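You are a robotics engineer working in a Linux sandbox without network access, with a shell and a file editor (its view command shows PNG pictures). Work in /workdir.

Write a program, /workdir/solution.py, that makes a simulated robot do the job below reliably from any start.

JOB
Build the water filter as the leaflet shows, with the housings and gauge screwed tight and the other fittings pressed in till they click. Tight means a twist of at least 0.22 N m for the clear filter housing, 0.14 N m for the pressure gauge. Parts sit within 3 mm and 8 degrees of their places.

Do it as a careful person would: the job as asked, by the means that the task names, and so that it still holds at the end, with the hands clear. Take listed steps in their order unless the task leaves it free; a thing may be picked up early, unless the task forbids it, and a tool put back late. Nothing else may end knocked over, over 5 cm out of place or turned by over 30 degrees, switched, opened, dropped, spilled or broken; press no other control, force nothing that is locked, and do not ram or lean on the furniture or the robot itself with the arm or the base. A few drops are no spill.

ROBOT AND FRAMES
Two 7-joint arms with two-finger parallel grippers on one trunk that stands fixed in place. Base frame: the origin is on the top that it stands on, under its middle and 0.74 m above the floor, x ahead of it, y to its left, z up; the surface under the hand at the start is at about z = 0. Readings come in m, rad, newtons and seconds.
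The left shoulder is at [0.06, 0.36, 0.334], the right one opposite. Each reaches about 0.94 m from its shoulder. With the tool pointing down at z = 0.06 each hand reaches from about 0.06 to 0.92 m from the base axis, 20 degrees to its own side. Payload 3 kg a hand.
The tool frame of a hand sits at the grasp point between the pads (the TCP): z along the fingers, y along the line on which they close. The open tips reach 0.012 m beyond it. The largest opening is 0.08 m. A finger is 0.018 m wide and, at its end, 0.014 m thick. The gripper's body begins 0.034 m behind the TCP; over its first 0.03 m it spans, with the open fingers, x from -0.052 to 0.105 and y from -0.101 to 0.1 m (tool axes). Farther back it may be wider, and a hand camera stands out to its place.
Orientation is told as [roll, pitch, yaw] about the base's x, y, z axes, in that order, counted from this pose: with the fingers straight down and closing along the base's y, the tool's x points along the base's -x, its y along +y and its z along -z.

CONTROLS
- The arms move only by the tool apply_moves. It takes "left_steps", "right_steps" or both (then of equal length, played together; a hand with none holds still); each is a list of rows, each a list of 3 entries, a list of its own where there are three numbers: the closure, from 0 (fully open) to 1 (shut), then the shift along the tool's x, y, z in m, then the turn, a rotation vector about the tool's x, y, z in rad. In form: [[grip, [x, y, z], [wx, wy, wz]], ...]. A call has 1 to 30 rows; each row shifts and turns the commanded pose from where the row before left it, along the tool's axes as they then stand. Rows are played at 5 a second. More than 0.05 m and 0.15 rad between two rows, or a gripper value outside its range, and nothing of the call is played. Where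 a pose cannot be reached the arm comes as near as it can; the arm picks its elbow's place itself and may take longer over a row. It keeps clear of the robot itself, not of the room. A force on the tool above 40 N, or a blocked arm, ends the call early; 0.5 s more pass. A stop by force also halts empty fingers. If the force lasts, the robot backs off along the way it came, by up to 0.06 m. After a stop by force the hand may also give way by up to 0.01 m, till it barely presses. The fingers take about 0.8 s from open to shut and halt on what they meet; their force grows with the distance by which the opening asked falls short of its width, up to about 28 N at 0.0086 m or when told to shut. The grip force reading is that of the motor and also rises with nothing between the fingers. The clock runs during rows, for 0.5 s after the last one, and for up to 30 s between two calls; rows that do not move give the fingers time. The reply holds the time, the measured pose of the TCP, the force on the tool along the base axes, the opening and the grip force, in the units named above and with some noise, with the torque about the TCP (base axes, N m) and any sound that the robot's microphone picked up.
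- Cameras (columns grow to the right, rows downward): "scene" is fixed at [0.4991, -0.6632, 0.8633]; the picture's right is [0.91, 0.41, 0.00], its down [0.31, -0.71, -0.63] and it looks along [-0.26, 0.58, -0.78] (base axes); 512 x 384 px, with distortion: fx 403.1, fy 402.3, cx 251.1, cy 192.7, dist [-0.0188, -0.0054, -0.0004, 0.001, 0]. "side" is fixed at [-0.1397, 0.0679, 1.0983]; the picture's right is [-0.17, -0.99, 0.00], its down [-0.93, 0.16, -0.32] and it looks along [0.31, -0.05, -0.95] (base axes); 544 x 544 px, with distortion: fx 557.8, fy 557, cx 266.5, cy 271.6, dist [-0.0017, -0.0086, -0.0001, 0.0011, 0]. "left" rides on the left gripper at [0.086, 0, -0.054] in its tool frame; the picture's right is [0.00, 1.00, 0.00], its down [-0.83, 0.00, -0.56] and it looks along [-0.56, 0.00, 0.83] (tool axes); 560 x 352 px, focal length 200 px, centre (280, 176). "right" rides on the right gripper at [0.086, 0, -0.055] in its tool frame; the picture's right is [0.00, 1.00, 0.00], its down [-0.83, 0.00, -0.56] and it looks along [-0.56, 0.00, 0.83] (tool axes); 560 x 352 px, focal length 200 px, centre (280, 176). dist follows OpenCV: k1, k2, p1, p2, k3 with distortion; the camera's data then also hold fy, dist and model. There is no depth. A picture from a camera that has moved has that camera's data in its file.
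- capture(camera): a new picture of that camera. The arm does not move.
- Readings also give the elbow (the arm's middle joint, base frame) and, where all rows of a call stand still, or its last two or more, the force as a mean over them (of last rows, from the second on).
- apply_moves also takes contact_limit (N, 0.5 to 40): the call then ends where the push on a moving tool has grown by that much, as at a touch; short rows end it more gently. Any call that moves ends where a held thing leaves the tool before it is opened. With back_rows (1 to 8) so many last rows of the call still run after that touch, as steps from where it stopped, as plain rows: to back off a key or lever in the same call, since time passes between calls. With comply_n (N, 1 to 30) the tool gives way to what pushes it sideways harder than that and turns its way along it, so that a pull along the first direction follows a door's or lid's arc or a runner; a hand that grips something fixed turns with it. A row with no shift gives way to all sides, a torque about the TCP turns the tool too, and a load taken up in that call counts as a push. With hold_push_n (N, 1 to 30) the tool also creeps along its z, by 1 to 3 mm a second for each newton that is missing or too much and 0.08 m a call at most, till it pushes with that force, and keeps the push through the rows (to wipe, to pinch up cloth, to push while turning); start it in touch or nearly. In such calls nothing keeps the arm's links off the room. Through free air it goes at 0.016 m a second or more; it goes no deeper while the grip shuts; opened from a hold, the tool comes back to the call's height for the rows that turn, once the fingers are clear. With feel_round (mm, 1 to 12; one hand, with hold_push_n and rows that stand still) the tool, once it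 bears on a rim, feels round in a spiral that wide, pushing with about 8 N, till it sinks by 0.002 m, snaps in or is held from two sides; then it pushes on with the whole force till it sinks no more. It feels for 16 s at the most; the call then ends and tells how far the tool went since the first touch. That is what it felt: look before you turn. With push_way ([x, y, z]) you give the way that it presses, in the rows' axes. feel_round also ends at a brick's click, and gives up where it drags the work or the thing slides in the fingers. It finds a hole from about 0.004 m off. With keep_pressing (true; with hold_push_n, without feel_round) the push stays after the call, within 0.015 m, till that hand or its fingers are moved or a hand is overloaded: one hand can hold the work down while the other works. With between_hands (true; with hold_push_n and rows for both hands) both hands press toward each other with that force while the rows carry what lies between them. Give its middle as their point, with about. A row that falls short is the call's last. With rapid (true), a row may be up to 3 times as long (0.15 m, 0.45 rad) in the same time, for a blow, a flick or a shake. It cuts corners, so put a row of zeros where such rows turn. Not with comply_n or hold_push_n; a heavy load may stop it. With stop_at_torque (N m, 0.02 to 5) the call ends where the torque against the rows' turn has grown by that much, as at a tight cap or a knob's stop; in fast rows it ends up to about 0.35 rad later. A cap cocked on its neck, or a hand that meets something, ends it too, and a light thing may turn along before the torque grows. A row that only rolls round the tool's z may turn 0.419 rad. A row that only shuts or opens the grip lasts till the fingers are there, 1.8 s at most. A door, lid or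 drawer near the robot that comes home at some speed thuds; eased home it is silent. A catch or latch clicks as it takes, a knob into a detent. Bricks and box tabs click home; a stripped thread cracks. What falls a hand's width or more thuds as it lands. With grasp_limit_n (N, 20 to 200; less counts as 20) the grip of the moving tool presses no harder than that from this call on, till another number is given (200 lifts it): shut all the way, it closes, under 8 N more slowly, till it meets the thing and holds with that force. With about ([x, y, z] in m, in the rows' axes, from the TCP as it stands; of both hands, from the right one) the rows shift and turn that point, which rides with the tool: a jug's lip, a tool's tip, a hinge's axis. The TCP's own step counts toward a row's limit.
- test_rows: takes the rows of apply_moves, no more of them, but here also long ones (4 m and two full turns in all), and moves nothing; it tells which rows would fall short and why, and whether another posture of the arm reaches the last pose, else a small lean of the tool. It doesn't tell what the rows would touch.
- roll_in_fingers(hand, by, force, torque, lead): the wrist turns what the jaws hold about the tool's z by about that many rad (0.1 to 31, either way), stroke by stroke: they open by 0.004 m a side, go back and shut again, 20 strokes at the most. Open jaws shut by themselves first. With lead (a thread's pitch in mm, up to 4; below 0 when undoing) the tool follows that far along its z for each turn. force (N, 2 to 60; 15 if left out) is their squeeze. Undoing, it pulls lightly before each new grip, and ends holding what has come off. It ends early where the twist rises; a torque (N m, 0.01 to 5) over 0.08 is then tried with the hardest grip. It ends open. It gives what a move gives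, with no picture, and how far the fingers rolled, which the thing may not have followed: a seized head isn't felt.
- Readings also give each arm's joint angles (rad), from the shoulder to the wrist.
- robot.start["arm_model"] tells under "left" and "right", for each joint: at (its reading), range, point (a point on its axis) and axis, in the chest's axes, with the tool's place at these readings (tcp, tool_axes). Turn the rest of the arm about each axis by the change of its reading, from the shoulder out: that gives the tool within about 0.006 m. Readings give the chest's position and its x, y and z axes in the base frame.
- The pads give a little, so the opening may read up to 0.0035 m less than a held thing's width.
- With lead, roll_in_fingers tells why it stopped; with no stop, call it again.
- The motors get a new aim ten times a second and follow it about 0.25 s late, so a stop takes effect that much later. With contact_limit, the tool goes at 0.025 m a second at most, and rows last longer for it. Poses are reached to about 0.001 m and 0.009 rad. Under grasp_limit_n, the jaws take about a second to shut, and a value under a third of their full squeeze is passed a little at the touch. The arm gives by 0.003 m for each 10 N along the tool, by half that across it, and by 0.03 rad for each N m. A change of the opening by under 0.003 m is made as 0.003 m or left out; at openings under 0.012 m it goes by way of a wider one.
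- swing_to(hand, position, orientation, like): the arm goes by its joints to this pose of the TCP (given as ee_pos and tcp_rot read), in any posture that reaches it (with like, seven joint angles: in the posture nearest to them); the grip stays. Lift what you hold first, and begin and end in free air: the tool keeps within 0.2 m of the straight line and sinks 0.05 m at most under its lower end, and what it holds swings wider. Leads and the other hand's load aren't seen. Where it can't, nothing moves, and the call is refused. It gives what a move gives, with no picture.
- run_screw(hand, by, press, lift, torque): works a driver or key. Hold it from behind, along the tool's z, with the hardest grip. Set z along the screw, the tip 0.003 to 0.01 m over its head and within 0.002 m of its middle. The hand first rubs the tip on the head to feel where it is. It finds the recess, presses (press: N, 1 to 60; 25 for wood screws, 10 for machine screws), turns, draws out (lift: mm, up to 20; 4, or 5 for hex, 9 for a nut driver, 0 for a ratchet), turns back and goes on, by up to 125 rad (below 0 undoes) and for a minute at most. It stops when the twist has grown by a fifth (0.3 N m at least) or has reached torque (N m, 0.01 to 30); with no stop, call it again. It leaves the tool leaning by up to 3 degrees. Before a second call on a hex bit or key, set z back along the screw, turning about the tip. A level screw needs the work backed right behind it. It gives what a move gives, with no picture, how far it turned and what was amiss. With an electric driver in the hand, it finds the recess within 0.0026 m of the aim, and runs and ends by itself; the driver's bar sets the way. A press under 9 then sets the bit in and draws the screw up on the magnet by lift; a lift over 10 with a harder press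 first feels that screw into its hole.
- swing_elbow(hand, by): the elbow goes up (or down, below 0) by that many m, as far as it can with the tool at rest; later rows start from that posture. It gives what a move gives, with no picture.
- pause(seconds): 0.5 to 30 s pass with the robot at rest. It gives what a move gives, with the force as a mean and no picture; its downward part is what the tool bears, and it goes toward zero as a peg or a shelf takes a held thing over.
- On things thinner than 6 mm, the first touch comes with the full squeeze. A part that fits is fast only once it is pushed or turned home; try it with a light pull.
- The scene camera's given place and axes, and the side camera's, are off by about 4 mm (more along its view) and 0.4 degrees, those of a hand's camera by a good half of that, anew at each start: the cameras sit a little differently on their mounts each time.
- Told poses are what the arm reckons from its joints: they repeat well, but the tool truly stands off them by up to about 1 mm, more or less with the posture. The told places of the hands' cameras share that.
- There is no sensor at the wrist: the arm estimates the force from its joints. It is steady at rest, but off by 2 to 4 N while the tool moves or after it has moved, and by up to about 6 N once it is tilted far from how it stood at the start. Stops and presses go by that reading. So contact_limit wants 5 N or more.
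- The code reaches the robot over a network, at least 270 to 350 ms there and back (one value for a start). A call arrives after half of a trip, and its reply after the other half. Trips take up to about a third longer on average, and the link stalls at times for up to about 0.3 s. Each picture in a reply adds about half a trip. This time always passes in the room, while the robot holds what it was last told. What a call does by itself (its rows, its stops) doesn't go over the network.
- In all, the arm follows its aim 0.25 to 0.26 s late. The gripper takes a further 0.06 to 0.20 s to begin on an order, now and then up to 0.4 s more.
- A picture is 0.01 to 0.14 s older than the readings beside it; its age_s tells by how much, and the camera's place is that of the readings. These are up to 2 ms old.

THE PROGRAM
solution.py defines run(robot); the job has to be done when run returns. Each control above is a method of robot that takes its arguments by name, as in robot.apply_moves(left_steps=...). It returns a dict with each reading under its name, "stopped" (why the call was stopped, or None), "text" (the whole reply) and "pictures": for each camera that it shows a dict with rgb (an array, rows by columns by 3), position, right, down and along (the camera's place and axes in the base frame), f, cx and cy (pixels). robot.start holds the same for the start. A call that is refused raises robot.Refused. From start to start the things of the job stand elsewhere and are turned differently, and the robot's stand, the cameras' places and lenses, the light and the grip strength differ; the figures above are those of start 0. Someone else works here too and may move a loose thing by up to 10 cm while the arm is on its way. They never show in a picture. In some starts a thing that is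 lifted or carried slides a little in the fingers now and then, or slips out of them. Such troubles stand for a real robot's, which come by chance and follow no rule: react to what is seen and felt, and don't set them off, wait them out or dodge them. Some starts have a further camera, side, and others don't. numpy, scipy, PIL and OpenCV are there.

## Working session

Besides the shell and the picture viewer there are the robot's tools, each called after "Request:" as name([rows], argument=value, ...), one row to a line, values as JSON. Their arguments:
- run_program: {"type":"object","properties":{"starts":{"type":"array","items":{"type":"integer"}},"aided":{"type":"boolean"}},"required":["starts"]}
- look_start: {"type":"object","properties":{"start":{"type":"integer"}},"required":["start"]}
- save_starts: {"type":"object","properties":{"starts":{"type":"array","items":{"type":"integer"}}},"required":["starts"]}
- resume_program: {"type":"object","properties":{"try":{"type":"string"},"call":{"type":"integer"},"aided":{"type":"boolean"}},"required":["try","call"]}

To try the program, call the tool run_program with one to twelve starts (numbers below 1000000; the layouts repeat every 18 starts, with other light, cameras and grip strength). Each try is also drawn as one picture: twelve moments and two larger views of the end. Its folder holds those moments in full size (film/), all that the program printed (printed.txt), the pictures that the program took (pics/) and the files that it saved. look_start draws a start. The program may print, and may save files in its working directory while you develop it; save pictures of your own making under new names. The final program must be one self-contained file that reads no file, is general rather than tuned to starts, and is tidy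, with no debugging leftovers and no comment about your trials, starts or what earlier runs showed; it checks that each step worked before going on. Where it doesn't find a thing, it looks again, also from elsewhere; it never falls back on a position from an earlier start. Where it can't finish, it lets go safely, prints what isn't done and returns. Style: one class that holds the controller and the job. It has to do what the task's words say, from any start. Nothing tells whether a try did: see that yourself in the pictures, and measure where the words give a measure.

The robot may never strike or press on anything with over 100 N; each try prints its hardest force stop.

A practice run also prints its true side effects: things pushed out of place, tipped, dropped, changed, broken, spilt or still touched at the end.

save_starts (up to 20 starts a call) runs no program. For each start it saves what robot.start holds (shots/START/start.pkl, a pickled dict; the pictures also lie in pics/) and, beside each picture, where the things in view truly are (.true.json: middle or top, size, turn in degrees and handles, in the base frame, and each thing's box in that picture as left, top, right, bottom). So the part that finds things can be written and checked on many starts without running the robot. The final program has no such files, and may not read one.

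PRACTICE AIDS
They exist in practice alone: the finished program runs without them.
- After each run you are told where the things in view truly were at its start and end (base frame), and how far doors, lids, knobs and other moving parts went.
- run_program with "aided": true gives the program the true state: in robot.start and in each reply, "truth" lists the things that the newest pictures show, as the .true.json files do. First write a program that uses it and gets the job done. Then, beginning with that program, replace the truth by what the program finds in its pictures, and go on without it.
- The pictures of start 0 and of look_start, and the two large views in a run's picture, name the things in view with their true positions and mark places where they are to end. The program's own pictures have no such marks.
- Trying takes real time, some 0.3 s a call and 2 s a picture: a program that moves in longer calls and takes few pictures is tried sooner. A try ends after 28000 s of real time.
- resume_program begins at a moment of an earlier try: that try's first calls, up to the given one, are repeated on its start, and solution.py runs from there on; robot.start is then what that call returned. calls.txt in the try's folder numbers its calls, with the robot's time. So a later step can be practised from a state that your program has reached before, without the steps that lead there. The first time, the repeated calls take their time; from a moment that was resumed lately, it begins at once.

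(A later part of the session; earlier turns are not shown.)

```bash
cd /workdir; cat src/42_plan.py
```

```text
# ------------------------------------------------------ room for the hand

CELL, MAP_LOW, MAP_SIZE = 1.5 * MM, np.array([-0.15, -0.85]), np.array([720, 1160])
# Margins of the fingers and of the hand's body, in cells, and what it costs to have less.
MARGINS = (((1, np.inf), (2, 1.5), (4, 0.5)), ((2, np.inf), (4, 4.0), (7, 2.0), (10, 0.8)))


def shell(rods, blocks, step, count):
    shape = make_shape(rods, blocks, step)
    return np.float32(np.vstack([shape.points[clearance(shape, shape.points) > -MM], skin(shape, count).points]))


HAND_POINTS = shell([rod(-110, -94, 32), rod(-175, -110, 44), rod((0, 0, -125), (-62, -62, -125), 16),
                     rod((30, 0, -96), (85, 0, -75), 9)],
                    [block((-20, -102, -105), (20, 102, -34)), block((-52, -16, -80), (-20, 16, -43)),
                     block((-14, -15, -28), (14, 15, 0), within=frame(CAMERA_PLACE, turn(-34 * DEG * Y)))], 8 * MM, 330)
FINGER_POINTS = shell([], finger_blocks(0.002), 4 * MM, 120)
FINGER_SIDES = np.float32(np.sign(FINGER_POINTS) * Y)


def cells_of(points):
    return np.int32((points[..., :2] - np.float32(MAP_LOW)) / np.float32(CELL) + 0.5).clip(0, MAP_SIZE - 1)


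@functools.lru_cache(120)
def top_view(kind, pose_bytes):
    """The window of the map that a thing covers, and the heights of its top there."""
    shape, pose = SHAPES[kind], np.frombuffer(pose_bytes).reshape(4, 4)
    corners = cells_of(carry(pose, shape.middle + CORNERS * shape.half))
    window = tuple(slice(low, high + 1) for low, high in zip(corners.min(0), corners.max(0)))
    spots = np.moveaxis(np.mgrid[window], 0, -1) * CELL + MAP_LOW
    eye = np.append(spots.mean((0, 1)) + 0.1, 1000)
    rays = np.pad(spots.reshape(-1, 2), ((0, 0), (0, 1))) - eye
    depth = cast(shape, local(pose, eye), rays @ pose[:3, :3]).min(1).reshape(spots.shape[:2])
    return window, np.float32(eye[2] * (1 - np.minimum(depth, 1)))


def relief(things, widest=10):
    """Height maps of the things, widened by 0, 1, 2 ... cells."""
    maps = [np.zeros(MAP_SIZE, np.float32)]
    for thing in things:
        window, heights = top_view(thing.kind, thing.pose.tobytes())
        maps[0][window] = np.maximum(maps[0][window], heights)
    for k in range(widest):
        maps.append(cv2.dilate(maps[-1], cv2.getStructuringElement((cv2.MORPH_CROSS, cv2.MORPH_RECT)[k % 2], (3, 3))))
    return maps


def headroom(maps, poses, points):
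    """For each height map and pose, how far the lowest of the points stays above the map."""
    room = np.empty((len(maps), len(poses)))
    for first in range(0, len(poses), 200):
        some = np.float32(poses[first:first + 200])
        x, y, z = (some[:, :3, :3] @ np.float32(points.T) + some[:, :3, 3:]).transpose(1, 0, 2)
        row, column = (np.int32((value - float(low)) / CELL + 0.5).clip(0, size - 1)
                       for value, low, size in zip((x, y), MAP_LOW, MAP_SIZE))
        index = row * MAP_SIZE[1] + column
        room[:, first:first + 200] = [(z - heights.take(index)).min(1) for heights in maps]
    return room


def finger_points(opening):
    return FINGER_POINTS + FINGER_SIDES * (opening / 2 - MM)


def crowding(maps, tools, points, margins, above):
    """What it costs that the points have little room when the tool comes straight down to each pose."""
    cells, prices = np.transpose(margins)
    room = headroom([maps[int(k)] for k in cells], tools, points)
    return np.where(room < np.reshape(above(cells), (-1, 1)), prices[:, None], 0).sum(0)


def hand_costs(maps, own, tools, grip):
    """For each tool pose at a part, what the hand's place costs and how wide the fingers may open there."""
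    costs = (np.arccos(np.clip(-tools[:, 2, 2], -1, 1)) / (45 * DEG)) ** 2 + 15 * tools[:, 2, 1] ** 2
    costs += np.clip(2.2 - 5 * tools[:, 2, :3] @ unit(CAMERA_PLACE), 0, 2.5)
    costs[(tools[:, 2, 2] > 0.1) | (np.abs(tools[:, 2, 1]) > 0.6)] = np.inf
    openings, live = np.zeros(len(tools)), np.isfinite(costs)
    costs[live] += crowding(maps, tools[live], HAND_POINTS, MARGINS[1], lambda cells: 0.7 * CELL * cells)
    live = np.isfinite(costs)
    costs[live] += crowding(own, tools[live], HAND_POINTS, [(2, np.inf)], lambda cells: 0.003)
    costs[live] += crowding(maps, tools[live], finger_points(grip.width), MARGINS[0][:1], lambda cells: 0.0004)
    live = np.isfinite(costs)
    widths, tries = grip.width + 2 * MM * np.array(grip.gaps), []
    for rank, points in enumerate(map(finger_points, widths)):
        tries.append(0.6 * rank + crowding(maps, tools[live], points, MARGINS[0], lambda cells: 0.0004)
                     + crowding(own, tools[live], points, MARGINS[0][:1], lambda cells: 0.0004))
    costs[live] += np.min(tries, 0)
    openings[live] = widths[np.argmin(tries, 0)]
    return costs, openings


def arm_room(chain, postures, things, idle):
    """How far the arm stays from the things, and arm and hand from the idle arm."""
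    frames = joint_frames(chain, postures)
    balls = arm_balls(frames)
    room = room_round(things + [idle], balls.reshape(-1, 3), 0.13).reshape(balls.shape[:2])
    room = np.minimum(room, balls[..., 2]) - ARM_RADII
    hand = frames[:, 7, :3] @ np.array([(0, -0.09, -0.07, 1), (0, 0.09, -0.07, 1), (0.1, 0, -0.07, 1)]).T
    hand_room = room_round([idle], hand.transpose(0, 2, 1).reshape(-1, 3), 0.06).reshape(-1, 3) - 0.01
    return np.minimum(room.min(1), hand_room.min(1))


def arm_costs(chain, postures, things, idle):
    costs = posture_costs(chain, postures)
    live = np.isfinite(costs)
    room = arm_room(chain, postures[live], things, idle)
    costs[live] += np.where(room > 0, 1.5 * np.exp(-np.abs(room) / 0.015), np.inf)
    return costs


def reach_costs(chain, tools, rise, things, idle, thorough=False):
    """What it costs the arm to come down by `rise` to each tool pose, and its posture there."""
    tries = []
    for style in itertools.product((1, -1), (0, -0.7, 0.7) if thorough else (0,)):
        postures = rung = postures_for(chain, tools, *style)
        costs = arm_costs(chain, postures, things, idle)
        for height in (rise / 2, rise):
            rung = follow(chain, rung, frame(height * Z) @ tools)
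            costs = np.maximum(costs, arm_costs(chain, rung, things, idle))
        tries.append((costs, postures))
    costs, postures = map(np.array, zip(*tries))
    best = costs.argmin(0), np.arange(len(tools))
    return costs[best], postures[best]


# ------------------------------------------------------------------ grips

def hold(width, tips, cost=0.0, beyond=None, aside=0, spins=(0,), leans=(0, 90), gaps=(9, 4), back=0):
    """A way to hold a part, in mm and degrees: the fingertips come down to the height `tips` of the upright
    part and pass its axis by at most `beyond`. The hand leans about the line of closing, either way, and
    draws `back` from the part before it rises."""
    leans = {side * lean for lean in range(leans[0], leans[1] + 1, (*leans, 15)[2]) for side in (-1, 1)}
    return Record(width=width, tips=tips, cost=cost, beyond=beyond, aside=aside, spins=spins, leans=leans, gaps=gaps,
                  back=back)


def barrel_holds(width, *heights):
    return ([hold(width, tips, 0.3 + 0.1 * rank ** 2, gaps=(12, 5)) for rank, tips in enumerate(heights)]
            + [hold(width, tips, 1.5, 4, leans=(45, 135), gaps=(12, 8, 5)) for tips in (5, 38, 70)])


HOLDS = {
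    "ring": [hold(3.6, tips, cost, aside=side * 26.5, leans=(0, 45), gaps=(5, 3.2))
             for tips, cost in ((-2.5, 0), (0.7, 2.5)) for side in (-1, 1)],
    **{colour: barrel_holds(40.2, 55, 45, 66, 76) for colour in COLLARS},
    "housing": [hold(30.8, 98), hold(30.8, 98, 1.5, 3, leans=(60, 90), gaps=(10, 7, 4))] + barrel_holds(54.6, 73, 50),
    "elbow": [hold(37.1, tips, cost, beyond, side * -9.45, (side * 90,), leans) for side in (-1, 1)
              for tips, cost, beyond, leans in ((18, 0, None, (0, 60)), (26, 1, None, (10, 30, 5)),
                                                (21, 0.3, 7, (36, 90, 6)), (21, 2, 4, (45, 135)))]
    + [hold(18.2, 18, 0.5, spins=(0, 180), leans=(0, 60))],
    "gauge": [hold(39.5, 16), hold(39.5, 21, 0.5), hold(39.5, 18, 1.5, 5, leans=(45, 180))],
    "stopper": [hold(15.2, 12.5), hold(15.2, 15.5, 1.0), hold(15.2, 12.5, 0.4, 5, leans=(30, 135))],
    "knob": [hold(29, 2.5), hold(29, 8, 0.8), hold(29, 12, 2.0), hold(29, 2.5, 0.8, 8, leans=(30, 180))],
    "spout": [hold(9.3, 100, 0.5, spins=(-40, 40, 140, 220), leans=(30, 60), gaps=(26, 18)),
              hold(9.3, 70, spins=(-30, 0, 30, 150, 180, 210), leans=(45, 90), gaps=(18, 9)),
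              hold(9.3, 121, 6, spins=(0, 180), leans=(0, 45)),
              *[hold(9.3, tips, 1.5, spins=(-90, 90), leans=(60, 105), back=28) for tips in (70, 90)]],
}
SHUT = Record(width=0, gaps=(0,))


@functools.lru_cache(None)
def grips_of(kind):
    """All the poses of the tool in a part's frame at which it may be held."""
    grips = []
    for way in HOLDS[kind]:
        for spin, lean in itertools.product(way.spins, np.radians(sorted(way.leans))):
            sine, cosine = abs(math.sin(lean)), math.cos(lean)
            depth, span = 9 * sine + max(12 * cosine, -9 * cosine), 12 * sine + 9 * abs(cosine)
            shy = max(0, span - (way.beyond or span))
            if kind == "ring" and lean:
                bite = 2.5 - way.tips
                shy = 12 * sine - 9 * cosine + (min(18 * cosine, bite * cosine / sine) - bite * sine / cosine) / 2
            place = np.array([shy * np.sign(lean), way.aside, way.tips + depth]) * MM
            pose = frame(axes=turn(spin * DEG * Z)) @ frame(place, turn(lean * Y) @ DOWN)
            eye = carry(pose, CAMERA_PLACE)
            blind = length(eye[:2]) < 0.045 and kind != "ring" or kind == "spout" and eye[0] > 3 * abs(eye[1])
            grips.append(Record(pose=pose, width=way.width * MM, gaps=way.gaps, back=way.back * MM,
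                                cost=way.cost + blind * (8 if kind == "spout" else 0.8)))
    return grips


def rough_grips(part):
    """Grips right across a small part that does not stand, wherever two of its sides face each other."""
    grips, points = [], carry(part.pose, np.vstack([part.shape.points, probes(part.kind).hull]))
    for spin in spins(24) if part.shape.reach < 0.04 and part.pose[2, 2] < 0.9 and part.kind != "ring" else ():
        along = points @ spin[:, 1]
        ends = np.array([points[np.abs(along - end) < MM].mean(0) for end in (along.min(), along.max())])
        tips = max(points[:, 2].min() + 0.0025, ends[:, 2].min() - 0.008)
        for lean in np.radians(range(-45, 46, 15)) if angle_between(ends[1] - ends[0], spin[:, 1]) < 20 * DEG else ():
            place = np.append(ends.mean(0)[:2], tips + 0.009 * abs(math.sin(lean)) + 0.012 * math.cos(lean))
            grips.append(Record(pose=inverse(part.pose) @ frame(place, spin @ turn(lean * Y) @ DOWN),
                                width=np.ptp(along), gaps=(8, 4), back=0.0, cost=2.5))
    return grips


def alike_poses(kind, pose, flips=True):
    """The poses at which a part is much the same to the fingers, among them those that let them close level."""
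    if kind not in ROUND:
        droop = np.clip(-pose[2, 0] * pose[2, 1], -0.2, 0.2)
        return np.array([pose @ frame(axes=turn(droop * Z))] + [pose] * bool(abs(droop) > 0.03))
    slope = pose[2, :2] if length(pose[2, :2]) > 0.1 else pose[0, :2]
    poses = [pose @ frame(axes=turn((azimuth_of(slope) + k * 15 * DEG) * Z)) for k in range(24)]
    if flips and kind in TWO_ENDED:
        poses += [pose @ turned(np.eye(4), turn(math.pi * Y), SHAPES[kind].middle) for pose in poses]
    return np.array(poses)


# ------------------------------------------------------------------ plans

SKEWS = np.array([(0, 0, 0), (0, 0, 7.5)])


def failure_costs(arm, tools):
    """What it costs that poses are like those at which the arm has failed."""
    costs = np.zeros(len(tools))
    for tool in arm.failures:
        near = np.linalg.norm(tools[:, :3, 3] - tool[:3, 3], axis=1) < 0.02
        costs += near * 12 * np.exp(-np.sum((tools - tool)[:, :3, :3] ** 2, (1, 2)) / 0.3)
    return costs


def best_stances(scene, kind, pose, grips, rise, taking=False):
    """For each arm and each of the numbered grips, the easiest stance at a part with the given pose.

    The scene holds the arms that may be used, the other things with their maps, and stances that have failed.
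    """
    own, poses, stances = relief([make_thing(kind, pose)], 2), alike_poses(kind, pose, taking), []
    if taking and scene.thorough:
        poses = np.concatenate([poses @ turned(np.eye(4), turn(skew * DEG), SHAPES[kind].middle) for skew in SKEWS])
    for number, grip in grips.items():
        tools = poses @ grip.pose
        costs, openings = hand_costs(scene.maps, own, tools @ frame(-grip.back * (not taking) * Z), grip)
        if grip.back:
            costs = np.maximum(costs, hand_costs(scene.maps, scene.maps, tools, grip)[0])
        stances += [Record(grip=grip, number=number, part=poses[k], tool=tools[k], opening=openings[k], cost=costs[k])
                    for k in np.flatnonzero(np.isfinite(costs))]
    best = {}
    for arm in scene.arms * bool(stances):
        tools = np.array([stance.tool for stance in stances])
        costs, postures = reach_costs(arm.chain, tools, rise, scene.things, arm.idle_twin, scene.thorough)
        for stance, cost, posture in zip(stances, costs + failure_costs(arm, tools), postures):
            key = arm.name, stance.number
            if stance.cost + cost < (best[key].cost if key in best else np.inf):
                best[key] = Record(**{**vars(stance), "cost": stance.cost + cost}, arm=arm, posture=posture, rise=rise)
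    return best


def hardship(scene, part):
    """What it costs at least to have a hand at a part."""
    grips = dict(enumerate(grips_of(part.kind) + rough_grips(part)))
    stances = best_stances(scene, part.kind, part.pose, grips, 0.05).values()
    return min([30] + [stance.cost + stance.grip.cost for stance in stances])


def best_move(takes, puts):
    """The easiest pair of stances that share an arm and a grip; its cost is infinite if there is none."""
    moves = [Record(take=takes[key], put=put, cost=takes[key].cost + put.cost + put.grip.cost)
             for key, put in puts.items() if key in takes]
    return min(moves, key=lambda move: move.cost, default=Record(cost=np.inf))


def at_rest(kind, pose):
    """A seen pose, set upright and down on the table, a board or its rails where it nearly is so."""
    way = Z * np.sign(pose[2, 2])
    if kind != "spout" and angle_between(pose[:3, 2], way) < 6 * DEG:
        pose = turned(pose, turn_onto(pose[:3, 2], way), carry(pose, SHAPES[kind].middle))
    levels = (1, 9, 16, DECK + 1) if kind == "ring" else (0, 8, DECK)
    drop = min((foot_of(kind, pose) - height * MM for height in levels), key=abs)
    return shifted(pose, -drop * Z * (-0.004 < drop < 0.002))


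def open_spots(maps, kind, old_place, count=4):
    """Flat places with room round them, within easy reach, where a part may be set down."""
    heights, reach = maps[0][::4, ::4], SHAPES[kind].reach
    spots = np.moveaxis(np.indices(heights.shape), 0, -1) * 4 * CELL + MAP_LOW
    flat = cv2.morphologyEx(heights, cv2.MORPH_GRADIENT, np.ones((3, 3))) < 0.001
    to_step, to_thing, to_tall = (4 * CELL * cv2.distanceTransform(np.uint8(mask), cv2.DIST_L2, 5) for mask in
                                  (flat & (heights < 0.01), maps[2][::4, ::4] < 0.02, maps[2][::4, ::4] < 0.06))
    from_arm = np.hypot(spots[..., 0] - 0.06, np.abs(spots[..., 1]) - 0.36)
    merit = to_tall.clip(0, 0.16) + to_thing.clip(0, 0.08) - 2 * (np.abs(from_arm - 0.39) - 0.06).clip(0)
    merit -= (np.abs(spots[..., 1]) - 0.3).clip(0) + (0.1 - np.linalg.norm(spots - old_place[:2], axis=2)).clip(0)
    merit[(to_step < 0.6 * reach + 0.01) | (np.abs(spots[..., 1]) > 0.52) | (spots[..., 0] < 0.2)] = -np.inf
    for _ in range(count):
        best = np.unravel_index(merit.argmax(), merit.shape)
        if np.isfinite(merit[best]):
            yield np.append(spots[best], heights[best])
        merit[np.linalg.norm(spots - spots[best], axis=2) < 0.12] = -np.inf


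def spins(count):
    return [turn(2 * math.pi * k / count * Z) for k in range(count)]


def stations(scene, part, anyhow):
    """Poses at which a part can be left for a new grip, each with the depth by which it sinks in there.

    If it has to be left `anyhow`, there are also poses from which it may fall over.
    """
    kind, axes = part.kind, part.pose[:3, :3]
    loose = [thing for thing in scene.things if thing.kind in HOLDS]
    for foot in socket_feet(kind, scene.things):
        if room_round(loose, foot[None] + 0.015 * Z)[0] > 0.025:
            yield from ((frame(foot, spin), STEMS[kind][0] * MM) for spin in spins(1 if kind in ROUND else 6))
    if abs(axes[2, 2]) < 0.55:
        axes = turn_onto(axes[:, 2], unit(axes[:, 2] * (1, 1, 0))) @ axes
    standing = [np.eye(3)] * (kind not in STEMS)
    lying = [spin @ axes for spin in spins(4) if abs(axes[2, 2]) < 0.9 or anyhow]
    spots = list(open_spots(scene.maps, kind, middle_of(part)))
    for axes, spot in [*itertools.product(standing, spots), *itertools.product(lying, spots[:2])]:
        place = (spot - axes @ part.shape.middle) * (1, 1, 0) + (spot[2] - foot_of(kind, frame(axes=axes))) * Z
        yield frame(place, axes), 0.0


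def plan_move(scene, part, goal, depth, detour, takes=None):
    """The next move of a part toward its goal: straight there or, where that is easier by `detour`, to a station.

    A part that is not round may also wait loosely in its goal, turned another way. With no goal, it is put aside.
    """
    def stances(pose, sink, keys, final=False):
        found = best_stances(scene, part.kind, pose, {number: grips[number] for _, number in keys}, sink + 0.04)
        for stance in found.values():
            stance.depth, stance.final = sink, final
            stance.cost += 5 * (sink > 0) * (carry(stance.tool, CAMERA_PLACE)[2] < pose[2, 3] + 0.015)
        return found

    def by_way_of(pose, sink, keys, ends):
        found = stances(pose, sink, keys)
        if found and goal is not None:
            numbered = {number: grips[number] for _, number in ends}
            rest = best_move(best_stances(scene, part.kind, pose, numbered, 0.05, True), ends).cost
            for stance in found.values():
                stance.cost += rest + detour
        return found

    grips = dict(enumerate(grips_of(part.kind) + rough_grips(part)))
    takes = takes or best_stances(scene, part.kind, part.pose, grips, 0.05, True)
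    grips.update({stance.number: stance.grip for stance in takes.values()})
    keys = [(None, number) for number in grips if takes]
    puts = {} if goal is None else stances(goal, depth, keys, True)
    least = sum(min((stance.cost for stance in side.values()), default=0) for side in (takes, puts)) + detour
    if part.kind not in ROUND and puts and best_move(takes, puts).cost > least + 2:
        for found in [by_way_of(goal @ frame(0.005 * Z, spin), depth - 0.005, keys, puts) for spin in spins(8)[1:]]:
            puts.update({key: put for key, put in found.items() if key not in puts or put.cost < puts[key].cost})
    best = best_move(takes, puts)
    for pose, sink in stations(scene, part, goal is None) if takes else ():
        if best.cost < least + 4:
            break
        best = min(best, best_move(takes, by_way_of(pose, sink, takes, puts)), key=lambda move: move.cost)
    best.part = part
    return best
```

```bash
cd /workdir; cat src/44_ways.py src/36_track.py src/40_arm.py src/20_models.py
```

```text
def plan_stroke(scene, kind, pose):
    """The stance from which an upright round part is best turned clockwise, with the `sweep` of one stroke."""
    own, poses, best = relief([make_thing(kind, pose)], 2), alike_poses(kind, pose), Record(cost=np.inf)
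    for grip in (Record(**{**vars(grip), "gaps": (5,)}) for grip in grips_of(kind) if grip.cost == 0):
        tools = poses @ grip.pose
        room, openings = hand_costs(scene.maps, own, tools, grip)
        for arm in scene.arms * bool(room.min() + 3 < best.cost):
            worst, first = reach_costs(arm.chain, tools, 0.05, scene.things, arm.idle_twin, scene.thorough)
            worst, postures = worst + room + failure_costs(arm, tools), first
            for count in range(1, 23):
                postures = follow(arm.chain, postures, np.roll(tools, count, 0))
                here = np.roll(room, count) + arm_costs(arm.chain, postures, scene.things, arm.idle_twin)
                worst = np.maximum(worst, here)
                postures[worst > best.cost] = np.nan
                k = worst.argmin()
                if worst[k] + 70 / count < best.cost:
                    best = Record(arm=arm, grip=grip, tool=tools[k], posture=first[k], opening=openings[k],
                                  sweep=count * 15 * DEG, cost=worst[k] + 70 / count)
    return best


def plan_poke(scene, place, outward):
    """The easiest stance at which the shut fingertips come down on a place; a leaning edge points outward."""
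    tools, stances = [], []
    for spin, lean in itertools.product(range(0, 360, 20), np.radians(range(-45, 46, 15))):
        if not lean or abs(spin % 180 - 90) < 45:
            axes = turn((azimuth_of(outward) + spin * DEG) * Z) @ turn(lean * Y) @ DOWN
            tools.append(frame(place - axes @ (-0.009 * np.sign(lean), 0, 0.012), axes))
    tools = np.array(tools)
    room = hand_costs(scene.maps, scene.maps, tools, SHUT)[0]
    for arm in scene.arms:
        costs, postures = reach_costs(arm.chain, tools, 0.05, scene.things, arm.idle_twin, True)
        costs += room + failure_costs(arm, tools) + 2 * length(arm.aim[:3, 3] - place)
        k = costs.argmin()
        stances.append(Record(arm=arm, tool=tools[k], posture=postures[k], cost=costs[k], opening=0))
    return min(stances, key=lambda stance: stance.cost)


def plan_pushes(scene, thing, distance=0.036):
    """Stances from which the shut fingertips can push a thing along, each with its `shift` and likely `result`."""
    middle = middle_of(thing)
    hull = carry(thing.pose, probes(thing.kind).hull) - middle
    first = azimuth_of(thing.pose[:3, 0 if abs(thing.pose[2, 2]) > 0.7 else 2])
    height = hull[:, 2].min() + min(0.6 * np.ptp(hull[:, 2]), 0.018)
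    stride, asides = (90, (-0.11, 0, 0.11)) if thing.kind == "base" else (45, (0,))
    for heading, aside in itertools.product(first + np.radians(range(0, 360, stride)), asides):
        way, left = level(heading), level(heading + 90 * DEG)
        place = middle + ((hull @ way).min() - 0.024) * way + aside * left + height * Z
        stance = plan_poke(scene, place, way) if abs(aside) < (hull @ left).max() else Record(cost=np.inf)
        if stance.cost < np.inf:
            tips = carry(stance.tool, FINGER_POINTS) - place
            stance.shift = (distance + 0.024 - (tips[tips[:, 2] < hull[:, 2].max() - height] @ way).max()) * way
            travel = distance / (1 + (aside / 0.085) ** 2)
            stance.result = shifted(turned(thing.pose, turn(-travel * aside / 0.085 ** 2 * Z), middle), travel * way)
            yield stance


def lookout(eye, heading, dip):
    """The tool pose at which the hand's camera looks from a point along a heading, dipped by so many degrees."""
    axes = turn(heading * DEG * Z) @ turn((dip - 56) * DEG * Y) @ DOWN
    return frame(eye - axes @ CAMERA_PLACE, axes)


def lookouts(scene, place):
    """Stances of the best placed arm from which its camera sees a place on the table."""
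    eyes = [(0.28 * (math.sin(dip * DEG) * Z - math.cos(dip * DEG) * level(heading * DEG))
             + aside * level((heading + 90) * DEG) + (*place[:2], 0.03), heading, dip)
            for heading, dip, aside in itertools.product(range(0, 360, 30), (56, 78), (-0.1, 0, 0.1))]
    tools, choices = np.array([lookout(*eye) for eye in eyes]), []
    room = crowding(scene.maps, tools, np.vstack([HAND_POINTS, finger_points(0.08)]), [(10, np.inf)], lambda _: 0.02)
    hidden = [2 * np.any(room_round(scene.things, np.linspace(place, eye, 30)[2:]) < 0) for eye, _, _ in eyes]
    for arm in scene.arms:
        costs, postures = reach_costs(arm.chain, tools, 0, scene.things, arm.idle_twin)
        costs += room + hidden + failure_costs(arm, tools)
        choices.append([Record(arm=arm, tool=tools[k], posture=postures[k], cost=costs[k], eye=eyes[k][0])
                        for k in np.flatnonzero(np.isfinite(costs))])
    return max(choices, key=lambda stances: sum(math.exp(-stance.cost) for stance in stances))


# ------------------------------------------------------------------- ways

PARKED = np.array([-0.25, -0.6, 0, 2.35, 0, 1.25, 0])
WAY_MARGINS = ((3, np.inf), (6, 6), (10, 3))


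def ladder(chain, tool, posture, points, things, idle):
    """Rungs from a pose straight up, as far as the arm gets, each with the cost of leaving or arriving there."""
    rungs, lowest = [], carry(tool, points)[:, 2].min()
    for height in 0.03 * np.arange(12):
        if height:
            posture = follow(chain, posture, shifted(tool, height * Z), 4)[0]
            if np.isnan(posture[0]) or arm_room(chain, posture, things, idle)[0] < -0.015:
                break
        cost = 10 * height + 60 * max(0, 0.135 - lowest - height)
        rungs.append(Record(tool=shifted(tool, height * Z), posture=posture, cost=cost))
    return rungs


def joint_line(start, end, step):
    return np.linspace(start, end, 2 + int(length(end - start) / step))


def plan_way(scene, chain, start, goal, points, idle):
    """The way between two stances for a hand made of the points: up, by the joints to above the goal, and down."""
    def swing_cost(start, end):
        postures = joint_line(start, end, 0.04)
        tools = joint_frames(chain, postures)[:, 7]
        room = arm_room(chain, postures, scene.things, idle).min()
        return (crowding(scene.maps, tools, points, WAY_MARGINS, lambda cells: 1.5 * CELL * cells).max()
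                + (2 * math.exp(-room / 0.02) if room > -0.02 else np.inf) + length(end - start))

    ups, downs = (ladder(chain, end.tool, end.posture, points, scene.things, idle) for end in (start, goal))
    best = Record(cost=np.inf)
    for up, down in sorted(itertools.product(ups, downs), key=lambda pair: pair[0].cost + pair[1].cost):
        if up.cost + down.cost + length(up.posture - down.posture) + 0.5 < best.cost:
            way = Record(rungs=[up, down], cost=up.cost + down.cost + swing_cost(up.posture, down.posture))
            best = min(best, way, key=lambda way: way.cost)
    if best.cost > 9 + length(start.posture - goal.posture):
        for heading, lean in itertools.product((-0.8, -0.25, 0.25, 0.8), (-0.6, -0.1)):
            posture = np.array([heading, lean, 0, 1.9 - 0.75 * lean, 0, 1.25, (start.posture + goal.posture)[6] / 2])
            via = Record(posture=posture, tool=joint_frames(chain, posture)[0, 7])
            (first, up), (second, down) = (min(((rung.cost + swing_cost(rung.posture, posture), rung) for rung in rungs),
                                               key=lambda pair: pair[0]) for rungs in (ups, downs))
            best = min(best, Record(rungs=[up, via, down], cost=first + second + 1), key=lambda way: way.cost)
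    return best


WIDE_SPREADS = (5, 4, 3, 2, 1.5, 1, 1)


def refit(kind, pose, views, play, screens=(), spreads=(3, 2.5, 2, 1.5, 1, 1)):
    """The thing as the views show it near a known pose, with a `score` of about 1 if it is there."""
    thing = make_thing(kind, pose, play, screens)
    refine([(view, thing) for view in views], spreads)
    thing.score = (rate_poses(kind, thing.pose[None], views)[0] + thing.fit) / CLEAR_SCORE.get(kind, 1.75)
    return thing


def refit_held(kind, pose, view, dice):
    """A held part as its hand's camera shows it. It may have slid down between the pads or turned in them."""
    def fitted(guess, slack):
        play = slack * leeway((0.0005, 0.0004, 0.0007), (0.01, 0.02, 0.015), axes)
        play[:3, 3:] = np.cross(play[3:, 3:].T, carry(guess, SHAPES[kind].middle) - pivot).T
        return refit(kind, guess, [view], play, (), (4, 3, 2.5, 2, 1.5, 1))

    def best_of(guesses):
        ranks = np.argsort(-rate_poses(kind, guesses, [view]))[[0, 3, 10]]
        return max((fitted(guess, 2) for guess in guesses[ranks]), key=lambda thing: thing.score)

    across, pivot = view.tool[:3, 1], view.tool[:3, 3]
    ahead = unit(np.cross(across, Z))
    axes = np.column_stack([ahead, across, np.cross(ahead, across)])
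    hold_left = carry(pose, probes(kind).hull)[:, 2].max() - carry(view.tool, FINGER_POINTS)[:, 2].min()
    drops = dice.uniform(-0.001, np.clip(hold_left, 0.004, 0.035), 700) * dice.choice((0.3, 1), 700)
    slides = np.array([shifted(turned(pose, turn(angle * across), pivot), axes @ (forth, 0, -drop))
                       for drop, (forth, angle) in zip(drops, dice.standard_t(2, (700, 2)) * (0.001, 0.03))])
    far = np.linalg.norm(landmarks(kind, slides) - landmarks(kind, pose[None]), axis=1) > 0.007
    kept, stayed, slid = fitted(pose, 1), best_of(slides[~far]), best_of(slides[far])
    if slid.score > max(kept.score, stayed.score) + 0.06:
        return slid
    return stayed if stayed.score > kept.score + (0.1 if kind == "ring" else 0.22) else kept


def refit_ring(seat, view, screens):
    """A ring round its collar as a view shows it: down on its seat, or hung up on one side."""
    middle = carry(seat, SHAPES["ring"].middle)
    askew = [shifted(turned(seat, turn(0.32 * level(k * math.pi / 6)), middle), 0.0085 * Z) for k in range(12)]
    down = refit("ring", seat, [view], leeway((0.001, 0.001, 0.0004), 0.01), screens)
    hung = max((refit("ring", pose, [view], leeway(0.001, 0.08), screens) for pose in askew), key=lambda ring: ring.fit)
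    return hung if hung.fit > down.fit + 0.05 else down


# ------------------------------------------------------------- kinematics

EASY_POSTURE = np.array([0, 0.1, 0, 2.3, 0, 0.7, 0])
TIGHTEST_ELBOW = 2.96


def make_chain(model, chest):
    """The fixed steps between an arm's joints, each of which turns about its own z."""
    steps, before = [], inverse(chest)
    for point, axis, at in zip(model["point"], model["axis"], model["at"]):
        joint = frame(point, turn_onto(Z, unit(axis)))
        steps.append(inverse(before) @ joint @ frame(axes=turn(-at * Z)))
        before = joint
    tool = frame(model["tcp"], Rotation.from_matrix(np.transpose(model["tool_axes"])).as_matrix())
    low, high = np.transpose(model["range"]) + [[0.1], [-0.1]]
    low[3], high[3] = 0.85, TIGHTEST_ELBOW
    return Record(steps=steps, tip=inverse(before) @ tool, low=low, high=high, shoulder=(steps[0] @ steps[1])[:3, 3])


def joint_frames(chain, postures):
    """For each posture, the frames of the seven joints and of the tool."""
    postures = np.atleast_2d(postures)
    spins = np.tile(np.eye(4), postures.shape + (1, 1))
    spins[..., 0, 0] = spins[..., 1, 1] = np.cos(postures)
    spins[..., 1, 0] = np.sin(postures)
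    spins[..., 0, 1] = -spins[..., 1, 0]
    frames = [chain.steps[0] @ spins[:, 0]]
    for k in range(1, 7):
        frames.append(frames[-1] @ chain.steps[k] @ spins[:, k])
    return np.stack(frames + [frames[-1] @ chain.tip], 1)


def follow(chain, postures, goals, rounds=3, ease=0.0):
    """The postures that reach the goals by the least joint motion, as the arm's own control does; nan if none.

    With `ease`, the elbow also settles toward standing upright over the line from shoulder to wrist.
    """
    postures = np.array(postures, float, ndmin=2)
    live = np.isfinite(postures).all(1)
    angles, goals = postures[live], np.reshape(goals, (-1, 4, 4))[live]
    for left in range(rounds * live.any(), 0, -1):
        frames = joint_frames(chain, angles)
        axes, tool = frames[:, :7, :3, 2], frames[:, 7]
        rates = np.concatenate([np.cross(axes, tool[:, None, :3, 3] - frames[:, :7, :3, 3]), axes], 2)
        spin = Rotation.from_matrix(goals[:, :3, :3] @ tool[:, :3, :3].transpose(0, 2, 1)).as_rotvec()
        error = np.hstack([goals[:, :3, 3] - tool[:, :3, 3], spin])
        drift = -ease * (left > 2) * angles * (0, 0, 1, 0, 0, 0, 0)
        wanted = error - np.einsum("nji,nj->ni", rates, drift)
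        push = np.linalg.solve(rates.transpose(0, 2, 1) @ rates + 1e-5 * np.eye(6), wanted[..., None])
        step = drift + (rates @ push)[..., 0]
        size = np.abs(step).max(1, keepdims=True)
        angles = angles + step / np.maximum(1, size / 0.5)
        reached = (size[:, 0] < 0.02) & np.all((chain.low - 0.03 < angles) & (angles < chain.high + 0.03), 1)
        postures[live] = np.where(reached[:, None], angles, np.nan)
    return postures


def postures_for(chain, goals, bend=1, swivel=0.0):
    """Postures that reach the goals with the wrist bent one way (1) or the other (-1); nan if none."""
    def aim(joint, have, want):
        frames = joint_frames(chain, postures)
        axis = frames[:, joint, :3, 2]
        have, want = np.cross(axis, have(frames)), np.cross(axis, want)
        postures[:, joint] += np.arctan2(np.sum(np.cross(have, want) * axis, 1), np.sum(have * want, 1))

    folds = np.linspace(3.0, 0.5, 26)
    spans = joint_frames(chain, np.outer(folds, np.eye(7)[3]))[:, 4, :3, 3] - chain.shoulder
    wrist = goals[:, :3, 3] - 0.207 * goals[:, :3, 2] - chain.shoulder
    postures = np.tile(EASY_POSTURE * (1, 1, 1, 1, 1, bend, 1) + swivel * np.eye(7)[2], (len(goals), 1))
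    offset = -0.088 * wrist * (1, 1, 0) / np.linalg.norm(wrist[:, :2], axis=1, keepdims=True)
    for _ in range(2):
        postures[:, 3] = np.interp(np.linalg.norm(wrist + offset, axis=1), np.linalg.norm(spans, axis=1), folds)
        for joint in (0, 1):
            aim(joint, lambda frames: frames[:, 4, :3, 3] - chain.shoulder, wrist + offset)
        for joint in (4, 5) if bend > 0 else (5,):
            aim(joint, lambda frames: frames[:, 7, :3, 2], goals[:, :3, 2])
        frames = joint_frames(chain, postures)
        offset = frames[:, 4, :3, 3] - frames[:, 7, :3, 3] + 0.207 * frames[:, 7, :3, 2]
    aim(6, lambda frames: frames[:, 7, :3, 0], goals[:, :3, 0])
    middle = (chain.low + chain.high) / 2
    return follow(chain, wrap(postures - middle) + middle, goals, 7, ease=float(not swivel))


def posture_costs(chain, postures):
    """How awkward postures are; inf beyond the joints' ranges."""
    spare = np.minimum(postures - chain.low, chain.high - postures)
    costs = np.sum(np.exp(-spare.clip(0) / (0.2, 0.2, 0.2, 0.05, 0.3, 0.12, 0.2)), 1) * 2 + 0.15 * postures[:, 4] ** 2
    return np.where(np.all(spare > 0, 1), costs + 0.8 * postures[:, 2] ** 2, np.inf)


ARM_RADII = np.array([80, 85, 75, 70, 65, 55, 55, 60]) * MM


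def arm_balls(frames):
    """Centres of balls that cover an arm from the upper arm to the last joint."""
    upper, elbow, wrist, tool = (frames[:, k, :3, 3] for k in (2, 3, 4, 7))
    forearm, side, pointing = (frames[:, k, :3, 2] for k in (4, 5, 7))
    back = forearm * np.sign(np.sum(forearm * (elbow - wrist), 1, keepdims=True))
    return np.stack([upper, elbow, wrist + 0.27 * back, wrist + 0.14 * back, wrist, wrist + 0.07 * side,
                     wrist - 0.07 * side, tool - 0.207 * pointing], 1)


def arm_thing(chain, posture):
    """An arm at rest as an obstacle for the other one, with the berth that the robot keeps round it."""
    frames = joint_frames(chain, posture)[0]
    joints = [chain.shoulder * (1, 1, 0), *frames[[1, 2, 3, 4], :3, 3], carry(frames[7], -0.207 * Z), frames[6, :3, 3]]
    axles = [(carry(frames[k], -0.08 * Z), carry(frames[k], 0.08 * Z)) for k in (1, 3)]
    links = [rod((a + 0.07 * unit(a - b)) / MM, (b + 0.07 * unit(b - a)) / MM, 100, rims="")
             for a, b in [*zip(joints, joints[1:]), *axles]]
    hand = block((-75, -125, -130), (135, 125, 35), within=frames[7], edges=False)
    return Record(kind="arm", shape=make_shape(links, [hand], 1.0), pose=np.eye(4))


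# ----------------------------------------------------------------- things

def finger_blocks(opening):
    half = opening / 2 / MM
    steps = ((9, 0, 14, -9, 12), (10, 6, 21, -19, -9), (11, 10, 27, -35, -19))
    return [block((-w, side * (half + inner), top), (w, side * (half + outer), tip))
            for side in (-1, 1) for w, inner, outer, top, tip in steps]


def pad_lines():
    """Edges of the open fingers that their own camera sees."""
    lines = (((8.7, 41.5, 9.83), (8.7, 52.8, 9.83)), ((8.7, 49.28, -5.1), (8.7, 49.28, 7.8)),
             ((8.7, 54.32, -2.5), (8.7, 54.32, 7.8)), ((8.7, 54.32, -3.46), (10.4, 67.05, -26)),
             ((-8, 41.5, -6.6), (-8, 47.8, -6.6)), ((-6, 47.03, -6.6), (6, 47.03, -6.6)))
    return make_shape([rod(*np.multiply(line, (1, side, 1)), 0, rims="") for line in lines for side in (-1, 1)],
                      step=1.5 * MM)


PALM = [block((-19, -102, -60), (19, 102, -34))]
PAD_LINES = pad_lines()
CAMERA_PLACE = np.array([86, 0, -54]) * MM

DECK = 34
COLLARS = {"cream": (-86, 24), "black": (0, 24), "green": (86, 24)}
PORTS = {"elbow": (-120, -44), "gauge": (-60, -44), "stopper": (0, -44), "knob": (60, -44), "spout": (120, -44)}
# Sockets on the parts boards: x, y, top and bore.
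SOCKETS = {"grey board": ((-42, -5, 22, 5), (52, -5, 22, 5)), "blue board": ((0, -80, 21, 5), (45, 92, 29, 6.3))}
# Length and radius of the fittings' stems.
STEMS = {"elbow": (12, 4.7), "gauge": (11, 4.5), "stopper": (10.5, 4.3), "spout": (18, 5.9)}
FURNITURE = ("base", "leaflet", "grey board", "blue board")
TWO_ENDED = ("ring", *COLLARS)
ROUND = ("housing", "stopper", "knob", "gauge", *TWO_ENDED)


def base_shape():
    rods = []
    for colour, (x, y) in COLLARS.items():
        rods += [rod((x, y, DECK), (x, y, 48.5), 23.9, bore=21.8, rims="S"),
                 rod((x, y, 37), (x, y, 50.7), 22.4, bore=21.8, rims="se"), rod((x, y, 37), (x, y, 56), 6.4),
                 rod((x, y, DECK), (x, y, 36.9), 21.8, colour, rims="")]
    for port, radius, bore, top in (("elbow", 10, 5.1, 47.7), ("gauge", 9, 5.2, 45.5), ("stopper", 9, 4.9, 45.5),
                                    ("knob", 9, 0, 40), ("knob", 3.9, 0, 52.5), ("spout", 11, 6.2, 53.5)):
        rods.append(rod(PORTS[port] + (DECK,), PORTS[port] + (top,), radius, bore=bore, rims="SEe"))
    for z in (3.5, DECK - 3.5):
        rods += pipe([(141.5 * a, 66.5 * b, z) for a, b in ((1, 1), (-1, 1), (-1, -1), (1, -1), (1, 1))], 3.5, None)
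    return make_shape(rods, [block((-145, -70, 3.5), (145, 70, DECK - 3.5), "white", edges=False),
                             block((-141.5, -66.5, 0), (141.5, 66.5, DECK), "white", edges=False)], 4 * MM)


def board_shape(name, colour, rails=()):
    sockets = [rod((x, y, 8), (x, y, top), bore + 3, bore=bore, rims="e") for x, y, top, bore in SOCKETS[name]]
    bars = [block((x - 2, -117.5, 8), (x + 2, -53.5, 15), edges=False) for x in rails]
    return make_shape(sockets, [block((-124.5, -124.5, 0), (124.5, 124.5, 8), colour)] + bars, 6 * MM)


def leaflet_shape():
    front, back = frame((0, -99 * MM, 0), turn(-30 * DEG * X)), frame((0, 96.5 * MM, 0), turn(9.5 * DEG * X))
    return make_shape([], [block((-210.5, 0, 5.5), (210.5, 1, 303), "white", front),
                           block((-200, -1, 0), (200, 0, 265), None, back, edges=False)], 8 * MM)


def spout_shape():
    bend = [(29.8 * (1 - math.cos(a)), 0, 124.1 + 29.8 * math.sin(a)) for a in np.linspace(0, 162 * DEG, 9)]
    tube = pipe([(0, 0, 38)] + bend, 4.55, "steel")
    tube[-1].rims = "E"
    return make_shape(tube + [rod(0, 18, 5.9, "steel", rims="S"), rod(18, 37.5, 9.8, "steel")])


SHAPES = {
    "base": base_shape(),
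    "robot": make_shape([rod(0, 75, 48), rod((0, 0, 75), (-120, 0, 1030), 20)]
                        + [rod((60, y, 0), (60, y, 400), 72) for y in (-360, 360)],
                        [block((-125, -31, 75), (62, 31, 98))]),
    "berth": make_shape([rod((60, y, 40), (60, y, 430), 95) for y in (-360, 360)]),
    "walls": make_shape([], [block((0, -1700, 0), (150, 150, 1500)), block((-1200, 0, 0), (150, 150, 1500))], 1.0),
    "leaflet": leaflet_shape(),
    "grey board": board_shape("grey board", "grey", [x + side for x in (-84, 0, 84) for side in (-14.5, 14.5)]),
    "blue board": board_shape("blue board", "azure"),
    "ring": make_shape(pipe([26.8 * level(k * math.pi / 10) + 2 * Z for k in range(21)], 2, "orange"), step=6 * MM),
    "housing": make_shape([rod(0, 11, 27.3, rims="S"), rod(11, 93, 27.3, "clear", rims="E"),
                           rod(93, 111.3, 15.3, "white", rims="E")], step=4 * MM),
    **{colour: make_shape([rod(0.7, 91.3, 20.1, colour, bore=6.8)]) for colour in COLLARS},
    "stopper": make_shape([rod(0, 10.5, 4.3, "red"), rod(10.5, 25, 7.85, "red")], step=1.5 * MM),
    "knob": make_shape([rod(0, 12, 14.4, "blue", bore=4.5, rims="Ss"), rod(12, 17.5, 14.4, "blue", rims=""),
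                        rod(17.5, 19, 14, "blue", rims="E")], step=2 * MM),
    "gauge": make_shape([rod(0, 12, 4.5, rims="S"), rod(12, 20, 6.5, rims=""), rod(20, 33.5, 20, "black"),
                         rod(33.5, 34, 17.8, "white", rims="E")]),
    "elbow": make_shape([rod(0, 12, 4.7, "white", rims="S"), rod(12, 36.5, 9.1, "white", rims="S"),
                         rod(36.5, 39, 6.5, "white", rims="E"), rod((7, 0, 29), (24.5, 0, 29), 7.6, "white", rims="E"),
                         rod((24.5, 0, 29), (28, 0, 29), 6.2, "blue", rims="E")], step=2 * MM),
    "spout": spout_shape(),
}
```

```bash
cd /workdir/tools; cat b.sh s.sh l.sh ed.py snap.py; ./b.sh "019*" | cut -c1-2500
```

```text
#!/bin/bash
# b.sh RUNGLOB : one compact line of events per run
for d in /workdir/runs/$1; do echo -n "$(basename $d): "; grep -E "MOVE|TWIST|HITCH|DONE|END|REFUSED|left the tool" $d/log.txt | awk '
/left the tool/{printf "DROP@%s ",$1; next}
$3=="MOVE"{ if($4=="poke") printf "poke "; else if($0!~/final/) printf ">st@%s ",$1; next}
$3=="DONE"{printf "%s|%s ",toupper(substr($4,1,2)),$1; next}
$3=="TWIST"{printf "t%s ",$4; next}
$3=="REFUSED"{printf "ref@%s ",$1; next}
$3=="END"{printf "END %s %ss %s %s",$4,$2,$5,$6; next}
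{s=""; for(i=5;i<=NF;i++) if($i!="the") s=s substr($i,1,4) "_"; s=substr(s,1,17); if(s==last) printf "+@%s ",$1; else printf "!%s@%s ",s,$1; last=s}'; echo; done
#!/bin/bash
# s.sh RUN from to [regex] : compact calls
/workdir/tools/l.sh "$@" | grep -vE "way c" | sed -E 's/ ! head pan, tilt: \[[^]]*\]//; s/ e(\[[^]]*\]) \[[^]]*\]/ e\1/; s/\{stop_at_torque: ([0-9.]+)[^}]*\}/T\1/; s/\{contact_limit: ([0-9]+)\}/C\1/; s/ *force on the tool.*//; s/(swing \[[^]]*\]) e\[[^]]*\]/\1/; s/ Mz [-0-9.]+//; s/RuntimeError the //; s/ fit / /; s/ F \[-?[0-4]\.[0-9], -?[0-4]\.[0-9], -?[0-4]\.[0-9]\]//; s/ e\[-?0\.[0-9] -?0\.[0-9] -?0\.[0-9]\]//' | awk 'function fl(){if(k){print k; if(bs>ks+0.06) print b " ALT"}; k=""} / fitted /{s=substr($4,2)+0; if(!k){k=$0; ks=s; bs=0} else if(s>bs){bs=s;b=$0}; next} / <genexpr> /{next} {fl(); print} END{fl()}' | cut -c1-150
#!/bin/bash
# l.sh RUN [from to [regex]]  : brief log, or the calls in a range
f=$(ls -d /workdir/runs/$1)/log.txt
if [ -z "$2" ]; then grep -E "MOVE|TWIST|STROKE|HITCH|DONE|END|REFUSED" $f | sed -E 's/\.[0-9]([] ])/\1/g; s/ +/ /g; s/ nothing moved.*//' | cut -c1-170
else awk -v a=$2 -v b=$3 '$1>=a && $1<=b' $f | grep -E "${4:-.}" | grep -vE "check_neigh|capture" | sed -E "s/^ *([0-9]+) +[0-9.]+ +/\1 /; s/ +/ /g; s/stopped in row/stop/; s/\((left|right) hand\): the//; s/force on the tool passed its limit//; s/\(the readings.*//; s/; the commanded.*//; s/'//g" | cut -c1-260; fi
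import glob
def sub(old,new,count=1):
    hits=[f for f in glob.glob('/workdir/src/*.py') if old in open(f).read()]
    assert len(hits)==1,(hits,old[:80])
    s=open(hits[0]).read(); assert s.count(old)==count,(s.count(old),old[:80]); open(hits[0],'w').write(s.replace(old,new))
def span(start,end,new):
    hits=[f for f in glob.glob('/workdir/src/[1-8]*.py') if start in open(f).read()]
    assert len(hits)==1,(hits,start)
    s=open(hits[0]).read(); a=s.index(start); b=s.index(end,a+len(start)) if end else len(s); open(hits[0],'w').write(s[:a]+new+s[b:])
"""snap.py RUN call : replays and pickles the builder's state to /tmp/snap_RUN_call.pkl ; load with get(RUN,call) (current src)"""
import sys,os,pickle
from replay import *
def get(run,call):
    f=f'/tmp/snap_{run}_{call}.pkl'
    if not os.path.exists(f):
        G=replay(run,call); b=G['_D'].b; print('replayed to',G['_D'].calls,list(G.get('L',{}))[-6:])
        d={k:v for k,v in vars(b).items() if k!='robot'}; d['state']={**d['state'],'pictures':{}}
        for t in d['things']+d['missing']+[a.part for a in d['arms'] if a.part]: t.screens=[]
        pickle.dump(d,open(f,'wb'))
    import lib; G=vars(lib)
    if 'FilterBuilder' not in G: exec(compile(open('/workdir/src/60_builder.py').read(),'/workdir/src/60_builder.py','exec'),G)
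    b=G['FilterBuilder'].__new__(G['FilterBuilder']); vars(b).update(pickle.load(open(f,'rb')))
    for t in b.things+b.missing+[a.part for a in b.arms if a.part]: t.shape=G['SHAPES'][t.kind]
    return b
019_start0: DROP@37 !ring_slip_out_of_@37 poke RI|73 !ther_is_no_free_w@76 ref@77 !arm_did_not_get_t@78 RI|95 !ther_is_no_way_to@95 END 2 195.5s cpu38 real425
019_start10: poke poke RI|65 RI|83 RI|100 CR|117 BL|134 GR|150 t0.42 HO|189 t0.36 t0.69 HO|233 t0.35 t0.53 HO|273 >st@273 !stop_is_not_wher_@296 !elbo_is_not_wher_@303 EL|326 !gaug_is_not_wher_@333 >st@359 >st@375 >st@393 >st@408 >st@423 >st@438 >st@453 >st@468 !gaug_need_anot_st@481 >st@481 >st@488 >st@504 >st@519 >st@534 >st@549 >st@564 >st@579 >st@594 END 10 1500.4s cpu397 real2824
019_start11: poke RI|54 !ring_need_anot_st@70 RI|78 !fing_did_not_get_@87 !ring_need_anot_st@109 RI|117 CR|134 BL|151 GR|167 t0.33 t0.40 HO|213 t0.24 t0.67 HO|258 t0.35 t0.60 HO|303 >st@303 !fing_did_not_get_@312 >st@321 DROP@331 !elbo_slip_out_of_@331 >st@340 DROP@350 +@350 >st@358 !elbo_need_anot_st@370 >st@370 !stop_is_not_wher_@382 !elbo_is_not_wher_@389 EL|414 t0.71 GA|481 !stop_need_anot_st@493 !stop_did_not_go_i@502 +@512 ST|523 KN|540 SP|557 END 14 1319.1s cpu107 real2773
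019_start14: !fing_did_not_get_@37 +@53 poke RI|86 +@96 RI|121 RI|138 CR|155 BL|171 GR|189 t0.53 HO|229 t0.71 HO|268 !hous_is_not_wher_@289 t0.50 HO|319 >st@319 >st@335 !elbo_is_not_wher_@340 >st@347 !grey_boar_is_not_@360 >st@369 !stop_is_not_wher_@372 >st@379 DROP@381 !elbo_slip_out_of_@381 >st@389 EL|423 t0.76 GA|490 !stop_need_anot_st@502 !stop_did_not_go_i@511 +@520 +@530 >st@530 !fing_did_not_get_@547 ref@580 ST|588 KN|605 SP|621 END 14 1441.1s cpu144 real3074
019_start17: RI|45 !fing_did_not_get_@54 poke RI|87 RI|105 CR|122 BL|140 GR|156 t0.61 HO|197 >st@197 t0.64 HO|261 >st@261 t0.82 HO|318 >st@318 !elbo_need_anot_st@332 >st@332 !elbo_did_not_go_i@341 >st@341 !stop_is_not_wher_@344 >st@350 DROP@354 !elbo_slip_out_of_@354 >st@363 !stop_is_not_wher_@366 >st@373 !elbo_is_not_wher_@378 >st@386 ref@396 +@408 >st@415 !stop_is_not_wher_@418 >st@426 !grey_boar_is_not_@439 >st@445 EL|473 t0.74 GA|537 !stop_need_anot_st@549 ST|559 KN|576 SP|594 END 14 1373.2s cpu188 real2851
019_start3: poke RI|54 !fing_did_not_get_@65 poke RI|99 +@109 +@126 DROP@144 !ring_slip_out_of_@144 RI|169 CR|187 BL|205 GR|221 t0.57 HO|257 t0.70 HO|297 t0.48 HO|338 >st@338 ref@347 EL|376 t1.04 GA|440 !stop_need_anot_st@454 ST|463 KN|481 SP|500 END 14 1112.2s cpu88 real2342
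019_start4: ref@39 poke RI|56 poke poke RI|93 RI|112 !ther_is_no_free_w@121 +@121 CR|129 BL|144 GR|160 DROP@171 !hous_slip_out_of_@171 t0.59 HO|220 t0.56 HO|259 !hous_is_not_wher_@276 t0.51 HO|308 >st@308 !elbo_need_anot_st@320 >st@320 EL|349 t0.84 GA|427 ST|445 KN|462 SP|480 END 14 1119.6s cpu80 real2435
019_start5: RI|45 RI|62 poke poke poke RI|108 CR|126 BL|144 GR|160 t0.61 HO|195 >st@195 t0.49 HO|252 poke !hous_is_not_wher_@259 >st@269 t0.32 t0.41 HO|334 >st@334 !elbo_need_anot_st@346 >st@346 EL|371 t0.82 GA|446 ST|465 KN|482 SP|514 END 14 1157.1s cpu96 real2522
019_start6: poke RI|54 poke RI|81 !fing_did_not_get_@92 poke RI|125 CR|144 BL|160 GR|176 t0.55 HO|214 t0.56 HO|256 DROP@267 !hous_slip_out_of_@267 ref@287 t0.59 HO|322 poke !base_is_not_wher_@329 >st@338 ref@349 EL|377 t0.44 GA|442 ST|461 KN|478 SP|496 END 14 1196.2s cpu97 real2528
019_start9: RI|45 poke RI|71 poke RI|99 CR|119 BL|135 GR|152 t0.58 HO|193 t0.36 t0.83 HO|237 t0.44 HO|273 >st@273 >st@291 EL|327 t0.96 GA|404 !stop_need_anot_st@416 ST|424 >st@424 KN|461 SP|479 END 14 1126.9s cpu91 real2414
```

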